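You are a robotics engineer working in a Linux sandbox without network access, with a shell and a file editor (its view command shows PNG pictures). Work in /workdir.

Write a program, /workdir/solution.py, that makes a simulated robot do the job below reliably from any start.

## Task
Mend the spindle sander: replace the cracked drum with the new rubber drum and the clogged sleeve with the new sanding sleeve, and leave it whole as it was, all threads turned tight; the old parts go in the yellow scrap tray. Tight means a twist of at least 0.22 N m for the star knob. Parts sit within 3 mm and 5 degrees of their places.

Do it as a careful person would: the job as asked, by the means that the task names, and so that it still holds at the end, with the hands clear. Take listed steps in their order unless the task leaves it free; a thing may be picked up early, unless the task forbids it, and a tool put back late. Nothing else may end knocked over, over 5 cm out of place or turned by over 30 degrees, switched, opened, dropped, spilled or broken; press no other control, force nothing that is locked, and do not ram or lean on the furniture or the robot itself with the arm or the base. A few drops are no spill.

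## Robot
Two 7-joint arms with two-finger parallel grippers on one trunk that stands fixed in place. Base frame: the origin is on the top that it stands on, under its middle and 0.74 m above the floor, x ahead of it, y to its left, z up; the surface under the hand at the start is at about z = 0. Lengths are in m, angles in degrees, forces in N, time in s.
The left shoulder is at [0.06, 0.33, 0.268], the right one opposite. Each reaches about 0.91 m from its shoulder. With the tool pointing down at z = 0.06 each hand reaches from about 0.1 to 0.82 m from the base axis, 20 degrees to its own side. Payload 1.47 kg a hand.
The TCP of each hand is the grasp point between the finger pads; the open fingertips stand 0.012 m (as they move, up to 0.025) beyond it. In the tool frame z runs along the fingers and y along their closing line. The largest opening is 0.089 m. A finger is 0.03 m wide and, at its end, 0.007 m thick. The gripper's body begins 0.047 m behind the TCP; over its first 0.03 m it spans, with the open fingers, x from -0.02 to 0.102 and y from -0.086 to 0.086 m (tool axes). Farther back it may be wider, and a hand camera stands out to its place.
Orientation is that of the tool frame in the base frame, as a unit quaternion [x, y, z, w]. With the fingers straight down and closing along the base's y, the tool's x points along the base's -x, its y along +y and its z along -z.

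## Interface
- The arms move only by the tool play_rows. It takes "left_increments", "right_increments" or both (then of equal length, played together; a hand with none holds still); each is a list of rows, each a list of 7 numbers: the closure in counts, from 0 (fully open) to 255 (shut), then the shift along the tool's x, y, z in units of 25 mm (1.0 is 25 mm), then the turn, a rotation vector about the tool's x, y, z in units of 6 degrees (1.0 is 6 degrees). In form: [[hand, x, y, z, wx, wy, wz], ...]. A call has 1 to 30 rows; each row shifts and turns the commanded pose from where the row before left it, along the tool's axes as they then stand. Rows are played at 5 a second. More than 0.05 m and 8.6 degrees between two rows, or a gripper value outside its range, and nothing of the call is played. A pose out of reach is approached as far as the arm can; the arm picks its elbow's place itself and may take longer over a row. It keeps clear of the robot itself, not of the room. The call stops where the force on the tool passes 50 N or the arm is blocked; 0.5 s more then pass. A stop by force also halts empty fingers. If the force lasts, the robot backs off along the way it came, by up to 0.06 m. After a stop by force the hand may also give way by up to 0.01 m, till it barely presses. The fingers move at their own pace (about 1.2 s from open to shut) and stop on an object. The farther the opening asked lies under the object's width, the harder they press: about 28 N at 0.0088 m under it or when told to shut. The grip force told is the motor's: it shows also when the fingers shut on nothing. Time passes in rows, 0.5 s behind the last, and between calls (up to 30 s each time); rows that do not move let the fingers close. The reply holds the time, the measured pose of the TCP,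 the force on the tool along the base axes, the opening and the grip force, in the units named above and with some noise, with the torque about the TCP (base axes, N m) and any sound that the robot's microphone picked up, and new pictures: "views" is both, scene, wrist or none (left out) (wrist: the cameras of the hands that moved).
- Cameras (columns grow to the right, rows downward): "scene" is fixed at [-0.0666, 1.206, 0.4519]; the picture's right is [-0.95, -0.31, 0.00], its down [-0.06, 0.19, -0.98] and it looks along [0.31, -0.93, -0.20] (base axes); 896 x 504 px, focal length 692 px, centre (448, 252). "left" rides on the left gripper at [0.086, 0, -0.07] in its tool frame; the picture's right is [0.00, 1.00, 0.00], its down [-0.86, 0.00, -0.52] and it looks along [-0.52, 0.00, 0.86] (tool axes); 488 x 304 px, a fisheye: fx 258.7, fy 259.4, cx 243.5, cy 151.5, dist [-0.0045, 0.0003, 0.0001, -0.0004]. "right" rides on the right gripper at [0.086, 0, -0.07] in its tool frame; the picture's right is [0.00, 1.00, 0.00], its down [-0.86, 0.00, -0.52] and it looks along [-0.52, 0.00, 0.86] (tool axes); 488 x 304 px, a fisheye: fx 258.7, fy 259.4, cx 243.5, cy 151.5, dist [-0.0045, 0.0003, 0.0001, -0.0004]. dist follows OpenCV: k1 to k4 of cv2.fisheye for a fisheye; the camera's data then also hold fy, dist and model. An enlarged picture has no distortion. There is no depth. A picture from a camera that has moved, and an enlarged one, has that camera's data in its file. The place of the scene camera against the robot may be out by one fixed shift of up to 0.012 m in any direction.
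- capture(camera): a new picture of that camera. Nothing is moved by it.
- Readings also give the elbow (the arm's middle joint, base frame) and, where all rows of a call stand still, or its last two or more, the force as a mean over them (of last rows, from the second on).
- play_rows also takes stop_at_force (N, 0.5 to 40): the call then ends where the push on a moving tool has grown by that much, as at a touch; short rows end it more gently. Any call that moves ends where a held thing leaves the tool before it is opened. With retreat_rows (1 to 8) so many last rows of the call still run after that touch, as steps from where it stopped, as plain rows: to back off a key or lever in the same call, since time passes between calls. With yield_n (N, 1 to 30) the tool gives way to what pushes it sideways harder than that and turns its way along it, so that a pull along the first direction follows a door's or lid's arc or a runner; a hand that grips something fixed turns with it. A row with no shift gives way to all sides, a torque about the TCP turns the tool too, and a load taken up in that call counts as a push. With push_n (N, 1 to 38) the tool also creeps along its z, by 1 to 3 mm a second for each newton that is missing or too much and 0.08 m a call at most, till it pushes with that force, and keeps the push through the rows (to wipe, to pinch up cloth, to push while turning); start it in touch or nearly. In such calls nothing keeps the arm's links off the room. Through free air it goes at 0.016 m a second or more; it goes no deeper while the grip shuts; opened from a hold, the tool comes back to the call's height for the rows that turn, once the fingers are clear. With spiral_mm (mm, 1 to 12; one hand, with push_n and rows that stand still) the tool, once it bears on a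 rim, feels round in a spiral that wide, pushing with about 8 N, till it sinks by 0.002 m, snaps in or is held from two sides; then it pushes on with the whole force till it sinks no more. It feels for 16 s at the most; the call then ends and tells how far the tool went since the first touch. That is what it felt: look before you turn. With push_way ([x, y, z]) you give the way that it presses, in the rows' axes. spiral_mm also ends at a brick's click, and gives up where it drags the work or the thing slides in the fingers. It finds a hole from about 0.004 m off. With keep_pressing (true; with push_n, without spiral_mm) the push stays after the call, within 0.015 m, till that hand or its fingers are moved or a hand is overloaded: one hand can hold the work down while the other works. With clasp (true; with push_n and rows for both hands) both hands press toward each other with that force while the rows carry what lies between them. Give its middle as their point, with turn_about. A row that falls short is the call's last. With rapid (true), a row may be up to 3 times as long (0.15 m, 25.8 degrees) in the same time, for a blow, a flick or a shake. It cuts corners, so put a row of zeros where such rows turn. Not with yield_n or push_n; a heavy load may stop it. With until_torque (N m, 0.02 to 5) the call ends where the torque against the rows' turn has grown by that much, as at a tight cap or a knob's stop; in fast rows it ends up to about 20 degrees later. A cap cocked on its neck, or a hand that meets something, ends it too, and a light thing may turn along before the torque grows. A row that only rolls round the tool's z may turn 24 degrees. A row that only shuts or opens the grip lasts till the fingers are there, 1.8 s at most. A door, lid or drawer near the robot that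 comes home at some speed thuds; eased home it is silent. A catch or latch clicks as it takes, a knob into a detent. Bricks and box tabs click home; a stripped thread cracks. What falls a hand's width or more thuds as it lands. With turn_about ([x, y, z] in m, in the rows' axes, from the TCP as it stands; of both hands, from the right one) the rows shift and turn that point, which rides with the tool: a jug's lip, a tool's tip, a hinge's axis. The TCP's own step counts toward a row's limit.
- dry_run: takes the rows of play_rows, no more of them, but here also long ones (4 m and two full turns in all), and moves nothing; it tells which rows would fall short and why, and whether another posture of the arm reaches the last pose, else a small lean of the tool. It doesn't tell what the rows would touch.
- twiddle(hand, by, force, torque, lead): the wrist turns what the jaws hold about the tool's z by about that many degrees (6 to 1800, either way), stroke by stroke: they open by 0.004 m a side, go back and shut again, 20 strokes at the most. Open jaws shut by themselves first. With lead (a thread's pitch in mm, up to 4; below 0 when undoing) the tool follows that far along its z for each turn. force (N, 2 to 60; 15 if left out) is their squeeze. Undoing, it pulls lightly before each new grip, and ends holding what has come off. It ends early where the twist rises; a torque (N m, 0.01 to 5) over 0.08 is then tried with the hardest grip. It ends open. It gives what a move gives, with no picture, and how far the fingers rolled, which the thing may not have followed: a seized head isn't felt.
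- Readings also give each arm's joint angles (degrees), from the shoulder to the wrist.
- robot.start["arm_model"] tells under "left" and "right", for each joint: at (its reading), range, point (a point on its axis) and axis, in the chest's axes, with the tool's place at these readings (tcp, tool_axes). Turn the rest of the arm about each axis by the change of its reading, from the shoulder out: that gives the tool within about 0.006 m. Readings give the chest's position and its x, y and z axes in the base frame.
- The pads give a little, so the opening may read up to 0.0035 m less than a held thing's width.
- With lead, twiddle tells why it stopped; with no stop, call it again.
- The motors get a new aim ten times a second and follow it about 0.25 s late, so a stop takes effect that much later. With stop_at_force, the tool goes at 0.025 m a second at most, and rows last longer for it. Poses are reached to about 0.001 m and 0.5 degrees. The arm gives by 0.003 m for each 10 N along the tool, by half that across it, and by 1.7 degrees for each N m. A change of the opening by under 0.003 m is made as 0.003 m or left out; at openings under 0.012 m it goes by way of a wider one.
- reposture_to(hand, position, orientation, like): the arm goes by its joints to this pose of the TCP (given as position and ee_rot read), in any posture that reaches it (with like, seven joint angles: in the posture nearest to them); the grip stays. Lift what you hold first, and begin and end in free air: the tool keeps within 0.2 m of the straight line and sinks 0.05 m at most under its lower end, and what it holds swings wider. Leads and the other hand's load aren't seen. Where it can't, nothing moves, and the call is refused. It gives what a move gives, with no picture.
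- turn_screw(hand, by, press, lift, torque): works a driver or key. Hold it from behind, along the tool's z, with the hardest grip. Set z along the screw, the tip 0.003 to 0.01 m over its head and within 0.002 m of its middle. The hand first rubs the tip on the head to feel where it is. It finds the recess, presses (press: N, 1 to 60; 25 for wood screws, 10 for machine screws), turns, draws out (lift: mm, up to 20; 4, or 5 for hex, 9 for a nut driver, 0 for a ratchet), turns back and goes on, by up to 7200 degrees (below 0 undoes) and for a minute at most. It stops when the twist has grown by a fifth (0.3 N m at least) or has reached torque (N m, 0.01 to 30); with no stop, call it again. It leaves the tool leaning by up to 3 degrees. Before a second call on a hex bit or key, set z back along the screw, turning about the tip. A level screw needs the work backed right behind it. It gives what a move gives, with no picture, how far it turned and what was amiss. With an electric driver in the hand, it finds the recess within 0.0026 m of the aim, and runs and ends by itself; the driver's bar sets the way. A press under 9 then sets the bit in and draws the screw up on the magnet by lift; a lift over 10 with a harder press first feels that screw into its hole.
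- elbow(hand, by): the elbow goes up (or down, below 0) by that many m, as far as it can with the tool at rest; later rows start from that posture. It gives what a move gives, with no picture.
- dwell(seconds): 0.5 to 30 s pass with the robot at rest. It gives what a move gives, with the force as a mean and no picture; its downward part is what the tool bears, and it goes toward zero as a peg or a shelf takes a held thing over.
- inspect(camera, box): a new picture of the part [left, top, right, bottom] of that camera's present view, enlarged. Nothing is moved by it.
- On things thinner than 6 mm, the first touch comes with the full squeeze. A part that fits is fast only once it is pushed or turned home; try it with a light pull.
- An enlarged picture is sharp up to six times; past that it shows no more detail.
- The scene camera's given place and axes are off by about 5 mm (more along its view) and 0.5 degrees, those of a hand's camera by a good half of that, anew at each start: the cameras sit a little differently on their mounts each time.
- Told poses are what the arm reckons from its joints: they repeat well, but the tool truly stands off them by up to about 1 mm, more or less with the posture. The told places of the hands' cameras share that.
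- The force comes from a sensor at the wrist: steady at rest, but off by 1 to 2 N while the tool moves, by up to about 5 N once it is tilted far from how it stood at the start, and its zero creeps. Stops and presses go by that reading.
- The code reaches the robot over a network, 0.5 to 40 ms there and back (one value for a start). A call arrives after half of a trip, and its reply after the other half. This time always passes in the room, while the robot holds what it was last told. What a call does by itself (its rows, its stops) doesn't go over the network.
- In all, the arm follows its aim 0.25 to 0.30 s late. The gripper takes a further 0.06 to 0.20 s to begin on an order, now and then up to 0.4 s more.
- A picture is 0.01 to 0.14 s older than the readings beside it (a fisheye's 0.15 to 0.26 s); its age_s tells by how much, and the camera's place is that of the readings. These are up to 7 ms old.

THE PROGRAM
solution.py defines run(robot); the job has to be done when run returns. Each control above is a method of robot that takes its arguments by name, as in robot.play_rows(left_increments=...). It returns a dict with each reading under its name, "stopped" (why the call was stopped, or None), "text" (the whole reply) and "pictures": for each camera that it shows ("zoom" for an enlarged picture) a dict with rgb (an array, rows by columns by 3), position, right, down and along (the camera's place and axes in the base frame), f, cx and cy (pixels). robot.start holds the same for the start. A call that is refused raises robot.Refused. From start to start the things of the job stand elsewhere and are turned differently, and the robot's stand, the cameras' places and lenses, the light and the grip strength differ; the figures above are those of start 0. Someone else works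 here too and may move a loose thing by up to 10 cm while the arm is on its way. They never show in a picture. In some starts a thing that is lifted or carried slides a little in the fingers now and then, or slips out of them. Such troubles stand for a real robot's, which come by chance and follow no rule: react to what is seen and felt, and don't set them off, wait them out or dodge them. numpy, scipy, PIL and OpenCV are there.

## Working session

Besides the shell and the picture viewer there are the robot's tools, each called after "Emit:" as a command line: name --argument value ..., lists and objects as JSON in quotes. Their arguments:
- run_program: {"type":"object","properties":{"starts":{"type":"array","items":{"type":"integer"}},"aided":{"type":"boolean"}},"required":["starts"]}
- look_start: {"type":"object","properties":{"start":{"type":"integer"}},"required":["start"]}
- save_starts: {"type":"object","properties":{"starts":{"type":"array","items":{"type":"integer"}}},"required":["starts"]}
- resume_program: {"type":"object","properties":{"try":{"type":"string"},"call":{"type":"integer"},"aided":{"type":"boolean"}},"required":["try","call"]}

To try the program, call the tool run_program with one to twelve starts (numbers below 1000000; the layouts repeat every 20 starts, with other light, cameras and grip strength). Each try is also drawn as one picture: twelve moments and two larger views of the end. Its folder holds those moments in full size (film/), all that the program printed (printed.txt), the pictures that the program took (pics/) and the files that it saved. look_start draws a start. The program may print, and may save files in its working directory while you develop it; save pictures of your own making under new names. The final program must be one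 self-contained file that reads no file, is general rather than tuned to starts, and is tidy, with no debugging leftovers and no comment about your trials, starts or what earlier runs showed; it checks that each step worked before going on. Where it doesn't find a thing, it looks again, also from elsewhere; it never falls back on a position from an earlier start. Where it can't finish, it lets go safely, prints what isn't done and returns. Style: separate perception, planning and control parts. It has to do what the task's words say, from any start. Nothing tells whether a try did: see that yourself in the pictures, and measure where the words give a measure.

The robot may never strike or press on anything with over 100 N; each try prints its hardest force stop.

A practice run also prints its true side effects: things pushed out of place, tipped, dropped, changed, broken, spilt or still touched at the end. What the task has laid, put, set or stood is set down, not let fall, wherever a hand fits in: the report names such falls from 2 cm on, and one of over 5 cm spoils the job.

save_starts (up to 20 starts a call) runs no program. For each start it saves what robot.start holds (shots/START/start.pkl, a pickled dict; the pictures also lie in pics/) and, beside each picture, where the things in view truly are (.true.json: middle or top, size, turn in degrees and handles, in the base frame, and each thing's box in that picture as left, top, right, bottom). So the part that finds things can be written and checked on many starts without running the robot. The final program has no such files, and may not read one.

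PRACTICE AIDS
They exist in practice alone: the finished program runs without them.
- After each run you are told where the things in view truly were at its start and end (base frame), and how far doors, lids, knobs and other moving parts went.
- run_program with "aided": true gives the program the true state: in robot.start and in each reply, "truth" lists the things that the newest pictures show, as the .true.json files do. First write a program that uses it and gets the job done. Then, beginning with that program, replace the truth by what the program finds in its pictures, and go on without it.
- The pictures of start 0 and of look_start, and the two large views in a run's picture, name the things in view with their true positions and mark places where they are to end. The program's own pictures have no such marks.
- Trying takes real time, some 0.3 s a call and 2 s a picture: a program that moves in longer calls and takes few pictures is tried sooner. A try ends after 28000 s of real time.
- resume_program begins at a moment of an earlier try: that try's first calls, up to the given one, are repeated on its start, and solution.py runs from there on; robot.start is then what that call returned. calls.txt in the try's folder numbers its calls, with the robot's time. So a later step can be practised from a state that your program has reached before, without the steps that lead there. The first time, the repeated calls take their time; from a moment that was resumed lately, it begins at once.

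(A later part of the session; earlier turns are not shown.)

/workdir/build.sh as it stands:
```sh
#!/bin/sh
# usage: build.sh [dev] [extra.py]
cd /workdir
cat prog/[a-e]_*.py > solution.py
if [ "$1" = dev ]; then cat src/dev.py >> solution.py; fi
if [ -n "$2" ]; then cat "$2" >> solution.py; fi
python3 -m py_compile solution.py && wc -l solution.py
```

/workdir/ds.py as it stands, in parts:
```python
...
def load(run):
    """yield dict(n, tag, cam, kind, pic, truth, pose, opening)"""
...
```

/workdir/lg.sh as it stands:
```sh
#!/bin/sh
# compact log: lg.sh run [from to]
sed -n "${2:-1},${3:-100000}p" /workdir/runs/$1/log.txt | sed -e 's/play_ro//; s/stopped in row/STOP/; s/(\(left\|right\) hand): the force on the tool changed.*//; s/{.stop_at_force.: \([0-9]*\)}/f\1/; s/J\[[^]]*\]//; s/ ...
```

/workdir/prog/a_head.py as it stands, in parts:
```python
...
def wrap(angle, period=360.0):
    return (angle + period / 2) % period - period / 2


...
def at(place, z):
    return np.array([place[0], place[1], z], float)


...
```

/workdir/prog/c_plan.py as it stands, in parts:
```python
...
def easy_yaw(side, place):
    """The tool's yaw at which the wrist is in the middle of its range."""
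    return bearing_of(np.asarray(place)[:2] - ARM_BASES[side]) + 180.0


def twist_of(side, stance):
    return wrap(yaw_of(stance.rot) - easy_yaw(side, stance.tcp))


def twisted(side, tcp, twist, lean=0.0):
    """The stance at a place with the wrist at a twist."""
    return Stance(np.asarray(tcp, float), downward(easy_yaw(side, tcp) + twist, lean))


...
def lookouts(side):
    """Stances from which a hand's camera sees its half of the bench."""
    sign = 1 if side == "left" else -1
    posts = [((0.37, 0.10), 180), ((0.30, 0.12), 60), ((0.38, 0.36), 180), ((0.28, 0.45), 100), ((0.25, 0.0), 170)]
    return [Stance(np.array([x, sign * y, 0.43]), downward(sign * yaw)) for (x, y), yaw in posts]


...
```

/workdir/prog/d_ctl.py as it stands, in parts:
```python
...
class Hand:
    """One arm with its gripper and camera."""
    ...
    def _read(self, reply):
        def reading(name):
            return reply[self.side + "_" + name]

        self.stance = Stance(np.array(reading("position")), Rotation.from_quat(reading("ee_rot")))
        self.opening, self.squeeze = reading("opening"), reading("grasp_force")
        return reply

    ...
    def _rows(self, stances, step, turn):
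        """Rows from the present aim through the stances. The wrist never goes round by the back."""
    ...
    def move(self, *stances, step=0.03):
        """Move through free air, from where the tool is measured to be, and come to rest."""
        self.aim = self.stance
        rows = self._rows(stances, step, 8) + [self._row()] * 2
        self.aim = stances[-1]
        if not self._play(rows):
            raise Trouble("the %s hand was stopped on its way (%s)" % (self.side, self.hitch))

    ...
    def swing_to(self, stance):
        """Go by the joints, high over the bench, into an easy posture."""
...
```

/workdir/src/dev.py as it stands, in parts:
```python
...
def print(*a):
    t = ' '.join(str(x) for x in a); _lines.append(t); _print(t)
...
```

View /workdir/runs/017_start37/film.png

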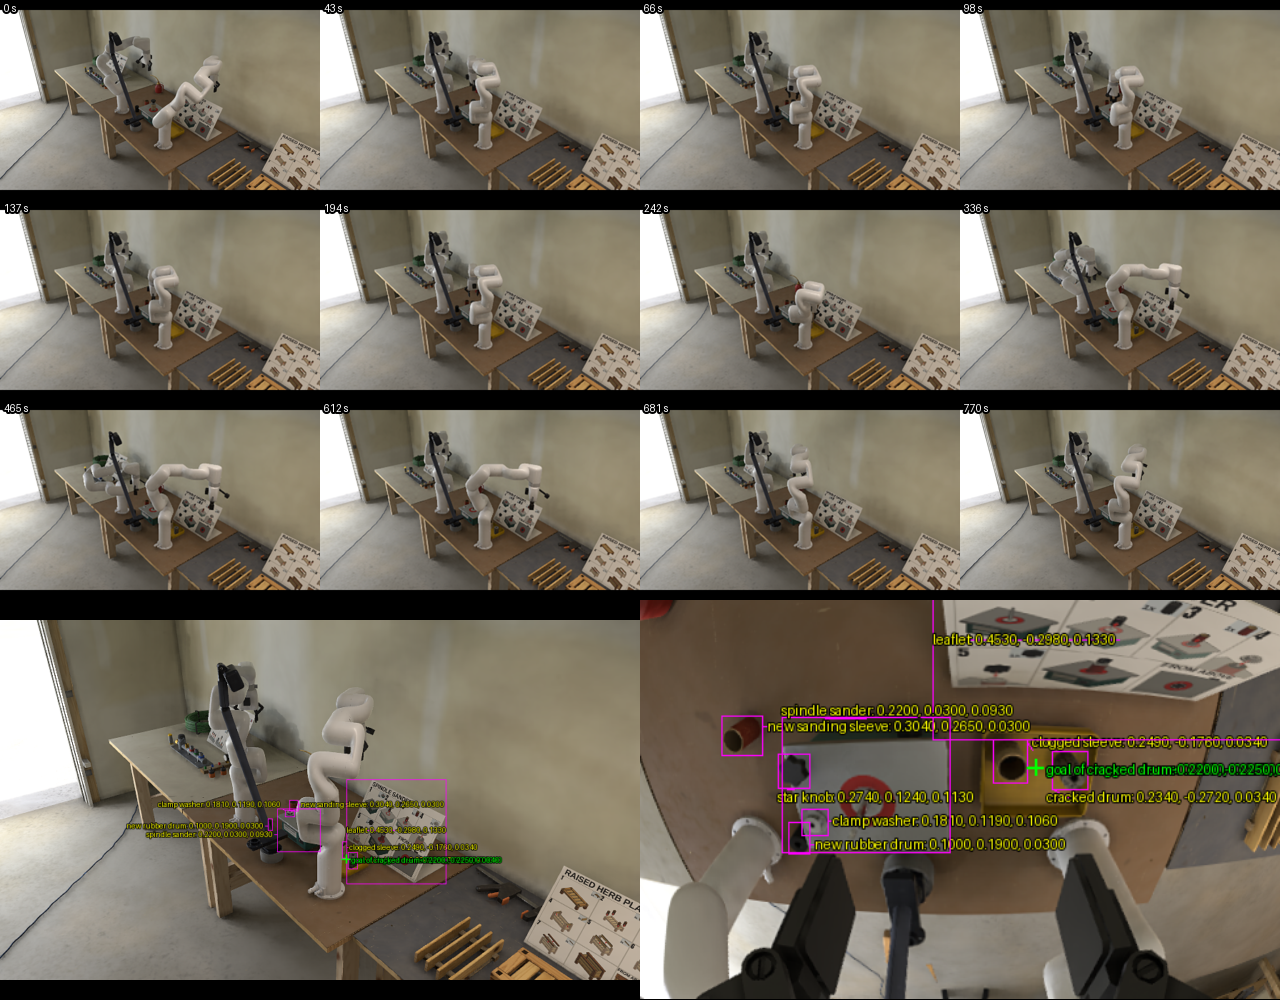

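```bash
cd /workdir; grep -n "Done: put the cracked" runs/017_start37/log.txt; ./lg.sh 017_start37 200 262 | cut -c1-190
```

```text
214:Done: put the cracked drum in the tray
 T cracked drum [0.216,0.029,0.224] yaw -90.0 tilt 0 in tool [-0.3 -0. 28. ]
 #183 r t264 p[0.2319,-0.2719,0.1218] yaw-162 F[0.1,-0.3,-0.1] M[0.04,0.02,-0.01] o0.0375 g21 
 T cracked drum [0.232,-0.272,0.094] yaw -139.0 tilt 0 in tool [ 0.2 0.2 27.8]
 #184 inspect {'camera': 'right','box': [142,109,337,304]}
 #185 capture {'camera': 'right'}
 #186 r t265 p[0.2333,-0.2717,0.1218] yaw-162 F[-0.1,-0.1,-0.3] M[0.01,-0.01,0.0] o0.0375 g22 
 T cracked drum [0.233,-0.272,0.094] yaw -139.0 tilt 0 in tool [-0.4 0. 27.8]
 #187 r f4 t268 p[0.2338,-0.2714,0.0681] yaw-162 F[-0.1,-0.1,-0.2] M[0.01,0.0,-0.01] o0.0375 g22 
 T cracked drum [0.234,-0.271,0.04] yaw -139.0 tilt 0 in tool [ 0.3 -0.5 28.1]
 #188 r f3 t270 p[0.234,-0.2714,0.0621] yaw-162 F[0.1,-0.3,0.7] M[0.03,0.04,-0.01] o0.0375 g22 STOP 5 
 T cracked drum [0.234,-0.272,0.034] yaw -139.0 tilt 0 in tool [-0.2 0.4 28.1]
 #189 r t271 p[0.234,-0.2714,0.0621] yaw-162 F[0.1,-0.2,0.5] M[0.02,0.01,-0.01] o0.0561 g0 
 #190 r t273 p[0.2337,-0.2716,0.1222] yaw-162 F[0.0,0.0,0.3] M[0.0,0.01,-0.01] o0.0561 g0 
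 #191 inspect {'camera': 'right','box': [173,74,309,210]}
Done: put the cracked drum in the tray
 #192 r t276 p[0.2338,-0.2732,0.3798] yaw-162 F[0.2,0.1,0.4] M[-0.01,0.03,-0.01] o0.0561 g0 
 #193 r repostu t279 p[0.2645,-0.5901,0.42] yaw128 F[0.1,0.0,0.5] M[0.0,0.02,-0.01] o0.0561 g0 
 #194 r t280 p[0.2658,-0.5898,0.4199] yaw128 F[-0.1,-0.2,0.1] M[0.02,0.0,-0.01] o0.0561 g0 
 #195 l repostu t282 p[0.3699,0.0996,0.4299] yaw-180 F[-0.3,-0.1,0.4] M[-0.02,-0.03,0.01] o0.0887 g0 
 #196 l t283 p[0.3701,0.0998,0.4298] yaw-180 F[-0.1,0.1,0.3] M[-0.03,0.0,0.01] o0.0887 g0 
 #197 l t284 p[0.3701,0.0998,0.4299] yaw-180 F[-0.1,0.2,0.2] M[-0.04,0.0,0.01] o0.0887 g0 
 #198 l t289 p[0.2166,0.0301,0.3296] yaw28 F[-0.2,0.5,0.2] M[-0.09,-0.03,0.01] o0.0887 g0 
 #199 inspect {'camera': 'left','box': [192,34,294,136]}
 #200 capture {'camera': 'left'}
 #201 l t296 p[0.2157,0.0293,0.3306] yaw-153 F[0.0,0.2,0.5] M[-0.05,0.0,0.0] o0.0887 g0 
 #202 inspect {'camera': 'left','box': [193,34,295,136]}
 #203 capture {'camera': 'left'}
 #204 l t298 p[0.2161,0.0299,0.2496] yaw-153 F[-0.2,0.4,0.5] M[-0.08,-0.03,0.01] o0.0887 g0 
 #205 inspect {'camera': 'left','box': [176,44,309,177]}
 #206 l t301 p[0.2158,0.0293,0.2502] yaw117 F[-0.3,0.1,0.5] M[-0.03,-0.05,0.0] o0.0887 g0 
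 #207 inspect {'camera': 'left','box': [176,43,309,176]}
 #208 l t305 p[0.2164,0.0293,0.2494] yaw28 F[-0.4,0.1,0.4] M[-0.04,-0.06,0.01] o0.0887 g0 
 #209 inspect {'camera': 'left','box': [177,43,310,176]}
 #210 l t306 p[0.2163,0.0293,0.2493] yaw28 F[-0.3,0.1,0.3] M[-0.04,-0.04,0.01] o0.0601 g0 
 #211 dry {'left hand would fall short': 'row 4,5,6 (row 4: joint 2,4 at its end (1 is at the shoulder); short by 0.013 m and 0.0 degrees; another posture of
 #212 dry {'left hand would fall short': 'row 4,5,6 (row 4: joint 2,4 at its end (1 is at the shoulder); short by 0.013 m and 0.0 degrees; another posture of
 #213 dry {'left hand would fall short': 'row 4,5,6 (row 4: joint 2,4 at its end (1 is at the shoulder); short by 0.013 m and 0.0 degrees; another posture of
 #214 dry {'left hand would fall short': 'row 6,7 (row 6: joint 2,4 at its end (1 is at the shoulder); short by 0.017 m and 0.0 degrees; another posture of th
 #216 l t313 p[0.1617,0.2352,0.1373] yaw-163 F[-0.6,0.1,0.1] M[-0.04,-0.1,0.02] o0.0601 g0 
 #217 inspect {'camera': 'left','box': [175,17,314,156]}
 #218 l t315 p[0.1663,0.2356,0.0989] yaw-163 F[-0.2,0.1,0.3] M[-0.03,-0.04,0.01] o0.0601 g0 
 T new rubber drum [0.1,0.19,0.03] yaw 97.0 tilt 0 in tool [-48.4 24.4 91. ]
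 #219 inspect {'camera': 'left','box': [170,47,320,197]}
Trying again: the new rubber drum is not where it was expected
 #220 l t316 p[0.1663,0.2356,0.0988] yaw-163 F[-0.5,0.0,0.3] M[-0.02,-0.08,0.01] o0.0760 g0 
 #221 l f15 t319 p[0.1669,0.2355,0.1487] yaw-163 F[-0.5,0.2,0.3] M[-0.04,-0.09,0.02] o0.0760 g0 
 #222 l t320 p[0.1669,0.2355,0.1487] yaw-163 F[-0.4,0.1,0.3] M[-0.02,-0.07,0.01] o0.0887 g0 
 #224 l t324 p[0.1667,0.2353,0.2197] yaw138 F[-0.4,0.1,0.5] M[-0.02,-0.06,0.0] o0.0887 g0 
 #225 capture {'camera': 'left'}
 #226 inspect {'camera': 'left','box': [273,71,352,150]}
 #227 inspect {'camera': 'left','box': [274,71,350,147]}
 #228 inspect {'camera': 'left','box': [426,39,488,101]}
 #229 inspect {'camera': 'left','box': [404,29,470,95]}
 #230 l t327 p[0.1668,0.2353,0.2197] yaw138 F[-0.5,0.0,0.4] M[-0.02,-0.09,0.01] o0.0887 g0 
 #232 l t330 p[0.1004,0.1903,0.1497] yaw106 F[-0.4,0.1,0.4] M[-0.03,-0.06,0.0] o0.0887 g0 
 #233 capture {'camera': 'left'}
 #234 inspect {'camera': 'left','box': [189,64,298,173]}
 #235 inspect {'camera': 'left','box': [187,85,287,185]}
 #236 inspect {'camera': 'left','box': [192,64,296,168]}
 #237 l t334 p[0.1004,0.1903,0.1498] yaw106 F[-0.5,0.2,-0.1] M[-0.04,-0.07,0.01] o0.0601 g0 
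 #238 dry {'left hand would fall short': 'row 4,5 (row 4: joint 2,4 at its end (1 is at the shoulder); short by 0.031 m and 0.0 degrees; another posture of th
 #239 l t336 p[0.0994,0.1897,0.3804] yaw106 F[-0.6,0.3,0.2] M[-0.06,-0.09,0.0] o0.0601 g0 
 #240 l repostu t339 p[0.2646,0.5913,0.4198] yaw-128 F[-0.3,0.2,0.0] M[-0.03,-0.06,0.01] o0.0601 g0 
```

```bash
cd /workdir; grep "dry" runs/017_start37/log.txt | cut -c1-200 | head -20; python3 - <<'EOF'
import pickle
L=pickle.load(open('/workdir/runs/017_start37/log.pkl','rb'))
for n in (211,214,238):
    print({k:v for k,v in L[n][4].items() if 'short' in k or 'reach' in k})
am=L[0][4]['arm_model']
for side in ('left',):
    for k,v in am[side].items() if isinstance(am[side],dict) else enumerate(am[side]): print(k,v)
EOF
./lg.sh 017_start37 262 290 | cut -c1-150
```

```text
  #211 dry {'left hand would fall short': 'row 4, 5, 6 (row 4: joint 2, 4 at its end (1 is at the shoulder); short by 0.013 m and 0.0 degrees; another posture of
  #212 dry {'left hand would fall short': 'row 4, 5, 6 (row 4: joint 2, 4 at its end (1 is at the shoulder); short by 0.013 m and 0.0 degrees; another posture of
  #213 dry {'left hand would fall short': 'row 4, 5, 6 (row 4: joint 2, 4 at its end (1 is at the shoulder); short by 0.013 m and 0.0 degrees; another posture of
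  #214 dry {'left hand would fall short': 'row 6, 7 (row 6: joint 2, 4 at its end (1 is at the shoulder); short by 0.017 m and 0.0 degrees; another posture of th
  #238 dry {'left hand would fall short': 'row 4, 5 (row 4: joint 2, 4 at its end (1 is at the shoulder); short by 0.031 m and 0.0 degrees; another posture of th
  #248 dry {'right hand would fall short': 'row 3, 4 (row 3: the arm would meet the other arm; short by 0.042 m and 0.0 degrees; no clear posture reaches the las
  #249 dry {'right hand would fall short': 'row 3, 4 (row 3: the arm would meet the other arm; short by 0.043 m and 5.0 degrees; no clear posture reaches the las
  #250 dry {'right hand would fall short': 'row 3, 4 (row 3: the arm would meet the other arm; short by 0.076 m and 10.0 degrees; no clear posture reaches the la
  #258 dry {'right hand would fall short': 'row 4, 5 (row 4: the arm would meet the other arm; short by 0.085 m and 2.0 degrees; no clear posture reaches the las
  #259 dry {'right hand would fall short': 'row 4, 5 (row 4: the arm would meet the other arm; short by 0.083 m and 8.0 degrees; no clear posture reaches the las
  #260 dry {'right hand would fall short': 'row 4, 5 (row 4: the arm would meet the other arm; short by 0.104 m and 4.0 degrees; no clear posture reaches the las
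  #274 dry {'right hand would fall short': 'row 3, 4 (row 3: the arm would meet the other arm; short by 0.04 m and 0.0 degrees; no clear posture reaches the last
  #275 dry {'right hand would fall short': 'row 3, 4 (row 3: the arm would meet the other arm; short by 0.043 m and 5.0 degrees; no clear posture reaches the las
  #276 dry {'right hand would fall short': 'row 3, 4 (row 3: the arm would meet the other arm; short by 0.075 m and 10.0 degrees; no clear posture reaches the la
  #352 dry {'left hand would fall short': 'row 2, 3, 4, 5 (row 2: joint 2, 4 at its end (1 is at the shoulder); short by 0.005 m and 1.0 degrees; another posture
  #353 dry {'left hand would fall short': 'row 3, 4, 5, 6 (row 3: joint 2, 4 at its end (1 is at the shoulder); short by 0.004 m and 4.0 degrees; another posture
  #354 dry {'left hand would fall short': 'row 5, 6 (row 5: joint 2, 4 at its end (1 is at the shoulder); short by 0.026 m and 0.0 degrees; another posture of th
  #361 dry {'right hand would fall short': 'row 3, 4, 5, 6 (row 3: the arm would meet the other arm; short by 0.076 m and 0.0 degrees; no clear posture reaches t
  #365 dry {'right hand would fall short': 'row 3, 4 (row 3: the arm would meet the other arm; short by 0.044 m and 0.0 degrees; no clear posture reaches the las
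  #366 dry {'right hand would fall short': 'row 3, 4 (row 3: the arm would meet the other arm; short by 0.045 m and 5.0 degrees; no clear posture reaches the las
{'left hand would fall short': 'row 4, 5, 6 (row 4: joint 2, 4 at its end (1 is at the shoulder); short by 0.013 m and 0.0 degrees; another posture of the arm reaches the last pose)'}
{'left hand would fall short': 'row 6, 7 (row 6: joint 2, 4 at its end (1 is at the shoulder); short by 0.017 m and 0.0 degrees; another posture of the arm reaches the last pose)'}
{'left hand would fall short': 'row 4, 5 (row 4: joint 2, 4 at its end (1 is at the shoulder); short by 0.031 m and 0.0 degrees; another posture of the arm reaches the last pose)'}
at [54.95, -43.73, -19.26, 118.36, -13.54, 103.35, -142.42]
range [[-175.0, 175.0], [-116.0, 118.0], [-175.0, 175.0], [-3.0, 181.0], [-175.0, 175.0], [-95.0, 178.0], [-175.0, 175.0]]
point [[0.06, 0.33, 0.0], [0.06, 0.33, 0.0], [-0.0563, 0.4958, 0.2118], [-0.0216, 0.4764, 0.246], [0.2398, 0.2982, 0.3984], [0.2398, 0.2982, 0.3984], [0.3, 0.2518, 0.3015]]
axis [[0.0, 0.0, -1.0], [0.8186, 0.5744, 0.0], [0.397, -0.5659, -0.7226], [0.6359, 0.7373, -0.228], [-0.771, 0.5935, -0.231], [0.61, 0.7924, -0.0002], [0.0, 0.0003, 1.0]]
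slides [False, False, False, False, False, False, False]
tcp [0.3, 0.2518, 0.1517]
tool_axes [[-1.0, 0.0002, 0.0], [0.0002, 1.0, -0.0003], [0.0, -0.0003, -1.0]]
 #240 l repostu t339 p[0.2646,0.5913,0.4198] yaw-128 F[-0.3,0.2,0.0] M[-0.03,-0.06,0.01] o0.0601 g0 
 #241 l t340 p[0.2647,0.5888,0.4201] yaw-128 F[-0.3,0.2,0.0] M[-0.04,-0.05,0.0] o0.0601 g0 
 #242 r repostu t343 p[0.3703,-0.0995,0.4295] yaw-180 F[0.1,-0.6,0.6] M[0.09,0.01,-0.01] o0.0561 g0 
 #243 r t344 p[0.3698,-0.1009,0.4305] yaw-180 F[-0.1,0.3,0.3] M[-0.04,-0.02,-0.02] o0.0561 g0 
 #244 r t345 p[0.3697,-0.1009,0.4304] yaw-180 F[-0.2,0.3,0.3] M[-0.04,-0.02,-0.02] o0.0601 g0 
Trying again: no hand can get at the new rubber drum
 #245 r t346 p[0.3697,-0.1009,0.4304] yaw-180 F[-0.2,0.4,0.1] M[-0.06,-0.04,-0.02] o0.0760 g0 
 #246 r f15 t347 p[0.3697,-0.1008,0.4313] yaw-180 F[-0.2,0.2,0.5] M[-0.03,-0.03,-0.02] o0.0760 g0 
 #247 r t348 p[0.3697,-0.1008,0.4312] yaw-180 F[-0.2,0.1,0.4] M[-0.03,-0.03,-0.02] o0.0887 g0 
 #248 dry {'right hand would fall short': 'row 3,4 (row 3: the arm would meet the other arm; short by 0.042 m and 0.0 degrees; no clear posture reache
 #249 dry {'right hand would fall short': 'row 3,4 (row 3: the arm would meet the other arm; short by 0.043 m and 5.0 degrees; no clear posture reache
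 #250 dry {'right hand would fall short': 'row 3,4 (row 3: the arm would meet the other arm; short by 0.076 m and 10.0 degrees; no clear posture reach
 #251 r t349 p[0.3697,-0.1008,0.4312] yaw-180 F[-0.2,0.1,0.5] M[-0.02,-0.02,-0.02] o0.0887 g0 
 #253 r t350 p[0.3702,-0.1,0.4302] yaw180 F[0.1,0.0,0.6] M[0.0,0.02,-0.01] o0.0887 g0 
 #254 capture {'camera': 'right'}
 #255 inspect {'camera': 'right','box': [95,151,155,211]}
 #256 inspect {'camera': 'right','box': [170,63,230,123]}
 #257 r t354 p[0.3702,-0.1,0.4302] yaw180 F[0.1,-0.1,0.5] M[0.01,0.02,-0.01] o0.0887 g0 
 #258 dry {'right hand would fall short': 'row 4,5 (row 4: the arm would meet the other arm; short by 0.085 m and 2.0 degrees; no clear posture reache
 #259 dry {'right hand would fall short': 'row 4,5 (row 4: the arm would meet the other arm; short by 0.083 m and 8.0 degrees; no clear posture reache
 #260 dry {'right hand would fall short': 'row 4,5 (row 4: the arm would meet the other arm; short by 0.104 m and 4.0 degrees; no clear posture reache
 #261 r repostu t356 p[0.2645,-0.5901,0.4201] yaw128 F[0.0,-0.1,0.7] M[0.01,0.01,-0.01] o0.0887 g0 
 #262 r t358 p[0.2654,-0.5902,0.4199] yaw128 F[0.2,-0.1,0.6] M[0.02,0.03,-0.01] o0.0887 g0 
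 #263 l repostu t360 p[0.3699,0.0995,0.4297] yaw-180 F[-0.4,0.1,-0.4] M[-0.05,-0.06,0.01] o0.0601 g0 
 #264 l t361 p[0.3701,0.1005,0.4298] yaw180 F[-0.3,0.2,-0.2] M[-0.05,-0.05,0.0] o0.0601 g0 
 #265 l t362 p[0.3701,0.1005,0.4298] yaw180 F[-0.6,0.5,0.0] M[-0.09,-0.08,0.0] o0.0601 g0 
 #266 l repostu t364 p[0.2646,0.5904,0.42] yaw-128 F[-0.4,0.4,0.1] M[-0.08,-0.06,0.0] o0.0601 g0 
 #267 l t366 p[0.2658,0.5894,0.42] yaw-128 F[-0.5,0.3,0.0] M[-0.07,-0.06,-0.01] o0.0601 g0 
 #268 r repostu t368 p[0.3691,-0.0994,0.4296] yaw-180 F[-0.1,0.0,0.6] M[0.0,-0.01,-0.02] o0.0887 g0 
```

```bash
cd /workdir; sed -n '/#218 /p;/#237 /p' runs/017_start37/log.txt | cut -c1-220; cat > exp/x_elbow.py <<'EOF'

def _run(robot):
    hand = Hand(robot, 'left')
    def dry(stances):
        rep = robot.dry_run(left_increments=hand._rows(stances, 0.25, 70))
        return 'ok' if 'every row is in reach' in rep else [v for k, v in rep.items() if 'short' in k][0][:150]
    def table():
        for tw in (0, -40, 40):
            print('   twist', tw, dry([twisted('left', [0.1, 0.19, 0.15], tw), twisted('left', [0.1, 0.19, 0.068], tw)]))
    table()
    for k in range(5):
        rep = hand._read(robot.elbow(hand='left', by=-0.04))
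        hand.aim = hand.stance
        print(k, rep['left_elbow'], rep['left_joint angles'], rep['stopped'])
        table()
    hand.move(twisted('left', [0.1, 0.19, 0.11], 0))
    hand.move(twisted('left', [0.1, 0.19, 0.3], 0))
    hand.move(twisted('left', [0.215, 0.03, 0.3], 0))
EOF
./build.sh dev exp/x_elbow.py
```

```text
  #218 l play_ro  t315 p[0.1663, 0.2356, 0.0989] yaw-163 F[-0.2, 0.1, 0.3] M[-0.03, -0.04, 0.01] o0.0601 g0 J[17, -51, 6, 177, 17, 71, 28]  
  #237 l play_ro  t334 p[0.1004, 0.1903, 0.1498] yaw106 F[-0.5, 0.2, -0.1] M[-0.04, -0.07, 0.01] o0.0601 g0 J[61, -81, 12, 178, 12, 83, -12]  
1635 solution.py
```

Emit:
resume_program --try "017_start37" --call 237 --aided true

```text
start 37: the program ran to its end; ended at 346 s after 26 calls; force stops 0; side effects: none; picture: runs/018_start37/film.png
truly, at the start (base frame, m): new rubber drum middle [0.166, 0.236, 0.03], turned 98.0 degrees; new sanding sleeve middle [0.304, 0.265, 0.03], turned -27.0 degrees; clamp washer middle [0.215, 0.03, 0.17], turned -90.0 degrees; star knob middle [0.215, 0.03, 0.189], turned -90.0 degrees; clogged sleeve middle [0.215, 0.03, 0.134], turned -90.0 degrees; yellow scrap tray top [0.22, -0.225, 0.004], turned -90.0 degrees; leaflet middle [0.453, -0.298, 0.133], turned -89.0 degrees; spindle sander middle [0.22, 0.03, 0.093], turned -90.0 degrees
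truly, at the end (base frame, m): new rubber drum middle [0.1, 0.19, 0.03], turned 97.0 degrees; new sanding sleeve middle [0.304, 0.265, 0.03], turned -27.0 degrees; clamp washer middle [0.181, 0.119, 0.106], turned -75.0 degrees; star knob middle [0.274, 0.124, 0.113], turned 6.0 degrees; cracked drum middle [0.234, -0.272, 0.034], turned -139.0 degrees; clogged sleeve middle [0.249, -0.176, 0.034], turned -118.0 degrees; yellow scrap tray top [0.22, -0.225, 0.004], turned -90.0 degrees; spindle sander middle [0.22, 0.03, 0.093], turned -90.0 degrees; yellow scrap tray middle [0.22, -0.225, 0.018], turned -90.0 degrees
ist -40 row 2 (row 2: joint 2, 4 at its end (1 is at the shoulder); short by 0.022 m and 0.0 degrees; another posture of the arm reaches the last pose)
   twist 40 row 2 (row 2: joint 2, 4 at its end (1 is at the shoulder); short by 0.022 m and 0.0 degrees; another posture of the arm reaches the last pose)
1 [0.2201, 0.5808, 0.285] [116.3, -94.9, -37.1, 175.2, -37.2, 98.6, 39.8] None
   twist 0 row 2 (row 2: joint 2, 4 at its end (1 is at the shoulder); short by 0.022 m and 0.0 degrees; another posture of the arm reaches the last pose)
   twist -40 row 2 (row 2: joint 2, 4 at its end (1 is at the shoulder); short by 0.022 m and 0.0 degrees; another posture of the arm reaches the last pose)
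   twist 40 row 2 (row 2: joint 2, 4 at its end (1 is at the shoulder); short by 0.022 m and 0.0 degrees; another posture of the arm reaches the last pose)
2 [0.2551, 0.554, 0.2529] [124.4, -100.6, -40.9, 174.2, -41.6, 104.9, 46.8] None
   twist 0 row 2 (row 2: joint 2, 4 at its end (1 is at the shoulder); short by 0.022 m and 0.0 degrees; another posture of the arm reaches the last pose)
   twist -40 row 2 (row 2: joint 2, 4 at its end (1 is at the shoulder); short by 0.022 m and 0.0 degrees; another posture of the arm reaches the last pose)
   twist 40 row 2 (row 2: joint 2, 4 at its end (1 is at the shoulder); short by 0.022 m and 0.0 degrees; another posture of the arm reaches the last pose)
3 [0.284, 0.519, 0.2171] [132.8, -107.3, -43.7, 173.0, -45.3, 112.2, 54.0] None
   twist 0 row 2 (row 2: joint 2, 4 at its end (1 is at the shoulder); short by 0.022 m and 0.0 degrees; another posture of the arm reaches the last pose)
   twist -40 row 2 (row 2: joint 2, 4 at its end (1 is at the shoulder); short by 0.022 m and 0.0 degrees; another posture of the arm reaches the last pose)
   twist 40 row 2 (row 2: joint 2, 4 at its end (1 is at the shoulder); short by 0.022 m and 0.0 degrees; another posture of the arm reaches the last pose)
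4 [0.303, 0.4781, 0.181] [141.2, -114.3, -44.9, 171.8, -47.8, 119.8, 60.9] None
   twist 0 row 2 (row 2: joint 2, 4 at its end (1 is at the shoulder); short by 0.022 m and 0.0 degrees; another posture of the arm reaches the last pose)
   twist -40 row 2 (row 2: joint 2, 4 at its end (1 is at the shoulder); short by 0.022 m and 0.0 degrees; another posture of the arm reaches the last pose)
   twist 40 row 2 (row 2: joint 2, 4 at its end (1 is at the shoulder); short by 0.022 m and 0.0 degrees; another posture of the arm reaches the last pose)
```

```bash
cd /workdir; cat > exp/ik1.py <<'EOF'
import pickle, numpy as np
from scipy.spatial.transform import Rotation as R
from scipy.optimize import least_squares
L=pickle.load(open('/workdir/runs/017_start37/log.pkl','rb'))
am=L[0][4]['arm_model']['left']; chest=np.array(L[0][4]['chest position'])
P=np.array(am['point'])+chest; A=np.array(am['axis']); q0=np.array(am['at']); rng=np.array(am['range'])
def fk(q):
    T=np.eye(3); t=np.zeros(3); pts=[]
    for p,a,d in zip(P,A,q-q0):
        pts.append(T@p+t)
        r=R.from_rotvec(a/np.linalg.norm(a)*d,degrees=True).as_matrix()
        t=T@(p-r@p)+t; T=T@r
    return T@(np.array(am['tcp'])+chest)+t, T@np.array(am['tool_axes']).T, np.array(pts)
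def down(yaw,lean=0): return (R.from_euler('z',yaw,degrees=True)*R.from_euler('y',180+lean,degrees=True)).as_matrix()
if __name__=='__main__':
    print(fk(np.array([61,-81,12,178,12,83,-12.]))[0])
    tgt=np.array([0.1,0.19,0.068]); rot=down(106)
    r=np.random.default_rng(0); sols=[]
    for k in range(250):
        s=r.uniform(rng[:,0],rng[:,1])
        def res(q):
            p,T,_=fk(q); return np.r_[(p-tgt)*100, R.from_matrix(T@rot.T).as_rotvec()*20]
        f=least_squares(res,s,bounds=(rng[:,0],rng[:,1]),max_nfev=60)
        if f.cost<1e-4: sols.append(f.x)
    out=[]
    for q in sols:
        p,T,pts=fk(q); off=pts[5]-tgt
        psi=(np.degrees(np.arctan2(off[1],off[0]))-106+180)%360-180
        out.append((round(psi),np.round(q).astype(int).tolist(),np.round(pts[3],2).tolist()))
    for o in sorted(out):
        if o[2][2]>0.3 and o[0]>0: print(o)
EOF
python3 exp/ik1.py
```

```text
[0.1030255  0.18978911 0.1508645 ]
(88, [-9, 72, 112, 174, 114, -75, -88], [0.34, 0.32, 0.38])
(96, [-14, 59, 116, 173, 120, -62, -96], [0.3, 0.34, 0.44])
(107, [-22, 45, 122, 170, 129, -51, -107], [0.25, 0.36, 0.49])
(117, [-30, 37, 126, 169, 136, -44, -117], [0.21, 0.37, 0.52])
(132, [-42, 28, 133, 166, 147, -38, -132], [0.16, 0.37, 0.54])
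(142, [129, -23, -41, 165, 154, -36, -142], [0.14, 0.37, 0.55])
(149, [121, -20, -35, 164, 159, -34, -149], [0.12, 0.37, 0.56])
(163, [102, -17, -22, 164, 169, -33, -163], [0.09, 0.36, 0.56])
```

```bash
cd /workdir; cat > exp/x_elbow.py <<'EOF'

def _run(robot):
    hand = Hand(robot, 'left')
    def dry(stances):
        rep = robot.dry_run(left_increments=hand._rows(stances, 0.25, 70))
        return 'ok' if 'every row is in reach' in rep else [v for k, v in rep.items() if 'short' in k][0][:120]
    hand.swing_to(lookouts('left')[0])
    for place, tw in (([0.1, 0.19], 0), ([0.1, 0.19], -40), ([0.1, 0.19], 40), ([0.16, 0.3], 20), ([0.2, 0.2], -60)):
        st = twisted('left', at(place, 0.28), tw)
        s = 1 if tw >= 0 else -1
        like = [-wrap(easy_yaw('left', st.tcp) - 180), -15, 0, 130, 160 * s, -80, tw - 160 * s]
        try:
            rep = hand._read(robot.reposture_to(hand='left', position=st.tcp.tolist(), orientation=st.rot.as_quat().tolist(), like=[float(a) for a in like]))
        except robot.Refused as e:
            print('refused', e); continue
        hand.aim = hand.stance
        print(place, tw, rep['left_elbow'], rep['left_joint angles'], rep['stopped'], rep['time_s'])
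        for d in (0, -30, 30):
            print('   ', d, dry([twisted('left', at(place, 0.2), tw + d), twisted('left', at(place, 0.06), tw + d)]))
        print('    up', dry([twisted('left', at(place, 0.38), tw)]))
        try: hand.move(twisted('left', at(place, 0.14), tw)); hand.move(st)
        except Trouble as e: print(e)
        st = lookouts('left')[0]
        like = [-wrap(easy_yaw('left', st.tcp) - 180), -15, 0, 110, 0, 85, twist_of('left', st)]
        rep = hand._read(robot.reposture_to(hand='left', position=st.tcp.tolist(), orientation=st.rot.as_quat().tolist(), like=[float(a) for a in like]))
        hand.aim = hand.stance
        print('    back', rep['left_joint angles'], rep['time_s'])
EOF
./build.sh dev exp/x_elbow.py
```

```text
1644 solution.py
```

Emit:
resume_program --try "017_start37" --call 237 --aided true

```text
start 37: the program ran to its end; ended at 402 s after 42 calls; force stops 0; side effects: none; picture: runs/019_start37/film.png
truly, at the start (base frame, m): new rubber drum middle [0.166, 0.236, 0.03], turned 98.0 degrees; new sanding sleeve middle [0.304, 0.265, 0.03], turned -27.0 degrees; clamp washer middle [0.215, 0.03, 0.17], turned -90.0 degrees; star knob middle [0.215, 0.03, 0.189], turned -90.0 degrees; clogged sleeve middle [0.215, 0.03, 0.134], turned -90.0 degrees; yellow scrap tray top [0.22, -0.225, 0.004], turned -90.0 degrees; leaflet middle [0.453, -0.298, 0.133], turned -89.0 degrees; spindle sander middle [0.22, 0.03, 0.093], turned -90.0 degrees
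truly, at the end (base frame, m): new rubber drum middle [0.1, 0.19, 0.03], turned 97.0 degrees; new sanding sleeve middle [0.304, 0.265, 0.03], turned -27.0 degrees; clamp washer middle [0.181, 0.119, 0.106], turned -75.0 degrees; star knob middle [0.274, 0.124, 0.113], turned 6.0 degrees; cracked drum middle [0.234, -0.272, 0.034], turned -139.0 degrees; clogged sleeve middle [0.249, -0.176, 0.034], turned -118.0 degrees; yellow scrap tray top [0.22, -0.225, 0.004], turned -90.0 degrees; spindle sander middle [0.22, 0.03, 0.093], turned -90.0 degrees
[0.1, 0.19] 0 [0.0689, 0.4641, 0.534] [90.4, -36.9, -8.4, 140.4, 174.8, -76.1, -169.1] None 343.6
    0 ok
    -30 ok
    30 ok
    up ok
    back [33.6, -14.5, 2.5, 98.6, 0.4, 96.0, 35.9] 352.6
[0.1, 0.19] -40 [-0.0321, 0.4321, 0.5322] [52.1, -37.4, 11.3, 140.5, -173.1, -76.3, 125.2] None 357.4
    0 ok
    -30 row 1, 2 (row 1: the arm would meet the robot's body; short by 0.017 m and 7.0 degrees; another posture of the arm reach
    30 ok
    up ok
    back [34.9, -14.5, 1.5, 98.7, 0.1, 95.8, 36.4] 365.7
[0.1, 0.19] 40 [0.073, 0.465, 0.5329] [92.1, -37.1, -9.1, 140.5, 174.3, -76.2, -127.7] None 369.9
    0 ok
    -30 ok
    30 ok
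    up ok
    back [34.3, -14.6, 1.8, 98.8, 0.5, 95.8, 36.0] 378.1
[0.16, 0.3] 20 [-0.0781, 0.438, 0.5091] [36.0, -46.1, -7.3, 145.7, 174.6, -80.2, -144.8] None 383.0
    0 row 1, 2 (row 1: the arm would meet the robot's body; short by 0.035 m and 0.0 degrees; no clear posture reaches the las
    -30 row 1, 2 (row 1: the arm would meet the robot's body; short by 0.036 m and 14.0 degrees; no clear posture reaches the la
    30 row 1, 2 (row 1: the arm would meet the robot's body; short by 0.04 m and 14.0 degrees; no clear posture reaches the las
    up ok
the left hand was stopped on its way (left hand out of reach, approached as far as the arm can)
    back [31.7, -14.5, 4.0, 98.6, 1.0, 95.9, 35.8] 388.4
[0.2, 0.2] -60 [-0.0291, 0.352, 0.5511] [21.6, -27.7, 13.4, 133.9, -173.4, -73.2, 108.8] None 393.4
    0 ok
    -30 ok
    30 ok
    up ok
    back [36.9, -14.9, -0.2, 99.1, -0.1, 95.5, 36.4] 402.1
```

```bash
cd /workdir; cat runs/019_start37/printed.txt | cut -c1-200; grep " l play" runs/019_start37/log.txt | cut -c1-170 | tail -10
```

```text
[0.1, 0.19] 0 [0.0689, 0.4641, 0.534] [90.4, -36.9, -8.4, 140.4, 174.8, -76.1, -169.1] None 343.6
    0 ok
    -30 ok
    30 ok
    up ok
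    back [33.6, -14.5, 2.5, 98.6, 0.4, 96.0, 35.9] 352.6
[0.1, 0.19] -40 [-0.0321, 0.4321, 0.5322] [52.1, -37.4, 11.3, 140.5, -173.1, -76.3, 125.2] None 357.4
    0 ok
    -30 row 1, 2 (row 1: the arm would meet the robot's body; short by 0.017 m and 7.0 degrees; another posture of the arm reach
    30 ok
    up ok
    back [34.9, -14.5, 1.5, 98.7, 0.1, 95.8, 36.4] 365.7
[0.1, 0.19] 40 [0.073, 0.465, 0.5329] [92.1, -37.1, -9.1, 140.5, 174.3, -76.2, -127.7] None 369.9
    0 ok
    -30 ok
    30 ok
    up ok
    back [34.3, -14.6, 1.8, 98.8, 0.5, 95.8, 36.0] 378.1
[0.16, 0.3] 20 [-0.0781, 0.438, 0.5091] [36.0, -46.1, -7.3, 145.7, 174.6, -80.2, -144.8] None 383.0
    0 row 1, 2 (row 1: the arm would meet the robot's body; short by 0.035 m and 0.0 degrees; no clear posture reaches the las
    -30 row 1, 2 (row 1: the arm would meet the robot's body; short by 0.036 m and 14.0 degrees; no clear posture reaches the la
    30 row 1, 2 (row 1: the arm would meet the robot's body; short by 0.04 m and 14.0 degrees; no clear posture reaches the las
    up ok
the left hand was stopped on its way (left hand out of reach, approached as far as the arm can)
    back [31.7, -14.5, 4.0, 98.6, 1.0, 95.9, 35.8] 388.4
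[0.2, 0.2] -60 [-0.0291, 0.352, 0.5511] [21.6, -27.7, 13.4, 133.9, -173.4, -73.2, 108.8] None 393.4
    0 ok
    -30 ok
    30 ok
    up ok
    back [36.9, -14.9, -0.2, 99.1, -0.1, 95.5, 36.4] 402.1
  #3 l play_ro  t339 p[0.3701, 0.1003, 0.4297] yaw-180 F[-0.6, 0.2, -0.1] M[-0.05, -0.09, 0.0] o0.0601 g0 J[34, -14, 1, 98, 0, 95, 36]  
  #9 l play_ro  t346 p[0.0997, 0.1901, 0.1399] yaw106 F[-0.3, 0.3, -0.1] M[-0.06, -0.05, 0.01] o0.0601 g0 J[119, -34, -29, 159, 159, -52, -146]  
  #10 l play_ro  t348 p[0.1003, 0.1894, 0.2801] yaw106 F[-0.4, 0.3, -0.2] M[-0.06, -0.07, 0.01] o0.0601 g0 J[124, -43, -24, 141, 163, -79, -145]  
  #17 l play_ro  t359 p[0.099, 0.1905, 0.1401] yaw66 F[-0.3, 0.2, -0.1] M[-0.06, -0.05, 0.01] o0.0601 g0 J[51, -29, 15, 158, -170, -50, 124]  
  #18 l play_ro  t361 p[0.0998, 0.1894, 0.2803] yaw66 F[-0.4, 0.5, 0.0] M[-0.1, -0.05, 0.0] o0.0601 g0 J[51, -37, 11, 140, -173, -76, 125]  
  #25 l play_ro  t372 p[0.1007, 0.1904, 0.1401] yaw146 F[-0.4, 0.4, 0.0] M[-0.09, -0.07, 0.0] o0.0601 g0 J[92, -28, -12, 158, 172, -49, -127]  
  #26 l play_ro  t374 p[0.0992, 0.1887, 0.2796] yaw146 F[-0.3, 0.3, 0.1] M[-0.07, -0.05, 0.0] o0.0601 g0 J[92, -36, -9, 140, 174, -76, -128]  
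  #33 l play_ro  t384 p[0.1596, 0.3003, 0.2332] yaw-177 F[-0.5, 0.2, -0.1] M[-0.06, -0.07, 0.0] o0.0601 g0 J[35, -45, -8, 153, 173, -72, -144]  {'left hand out of reach, 
  #40 l play_ro  t395 p[0.2004, 0.2005, 0.1401] yaw77 F[-0.3, 0.2, 0.1] M[-0.06, -0.06, 0.0] o0.0601 g0 J[21, -18, 16, 150, -172, -47, 109]  
  #41 l play_ro  t397 p[0.1993, 0.1994, 0.2809] yaw77 F[-0.4, 0.2, -0.1] M[-0.06, -0.07, 0.0] o0.0601 g0 J[20, -27, 14, 133, -173, -73, 109]  
```

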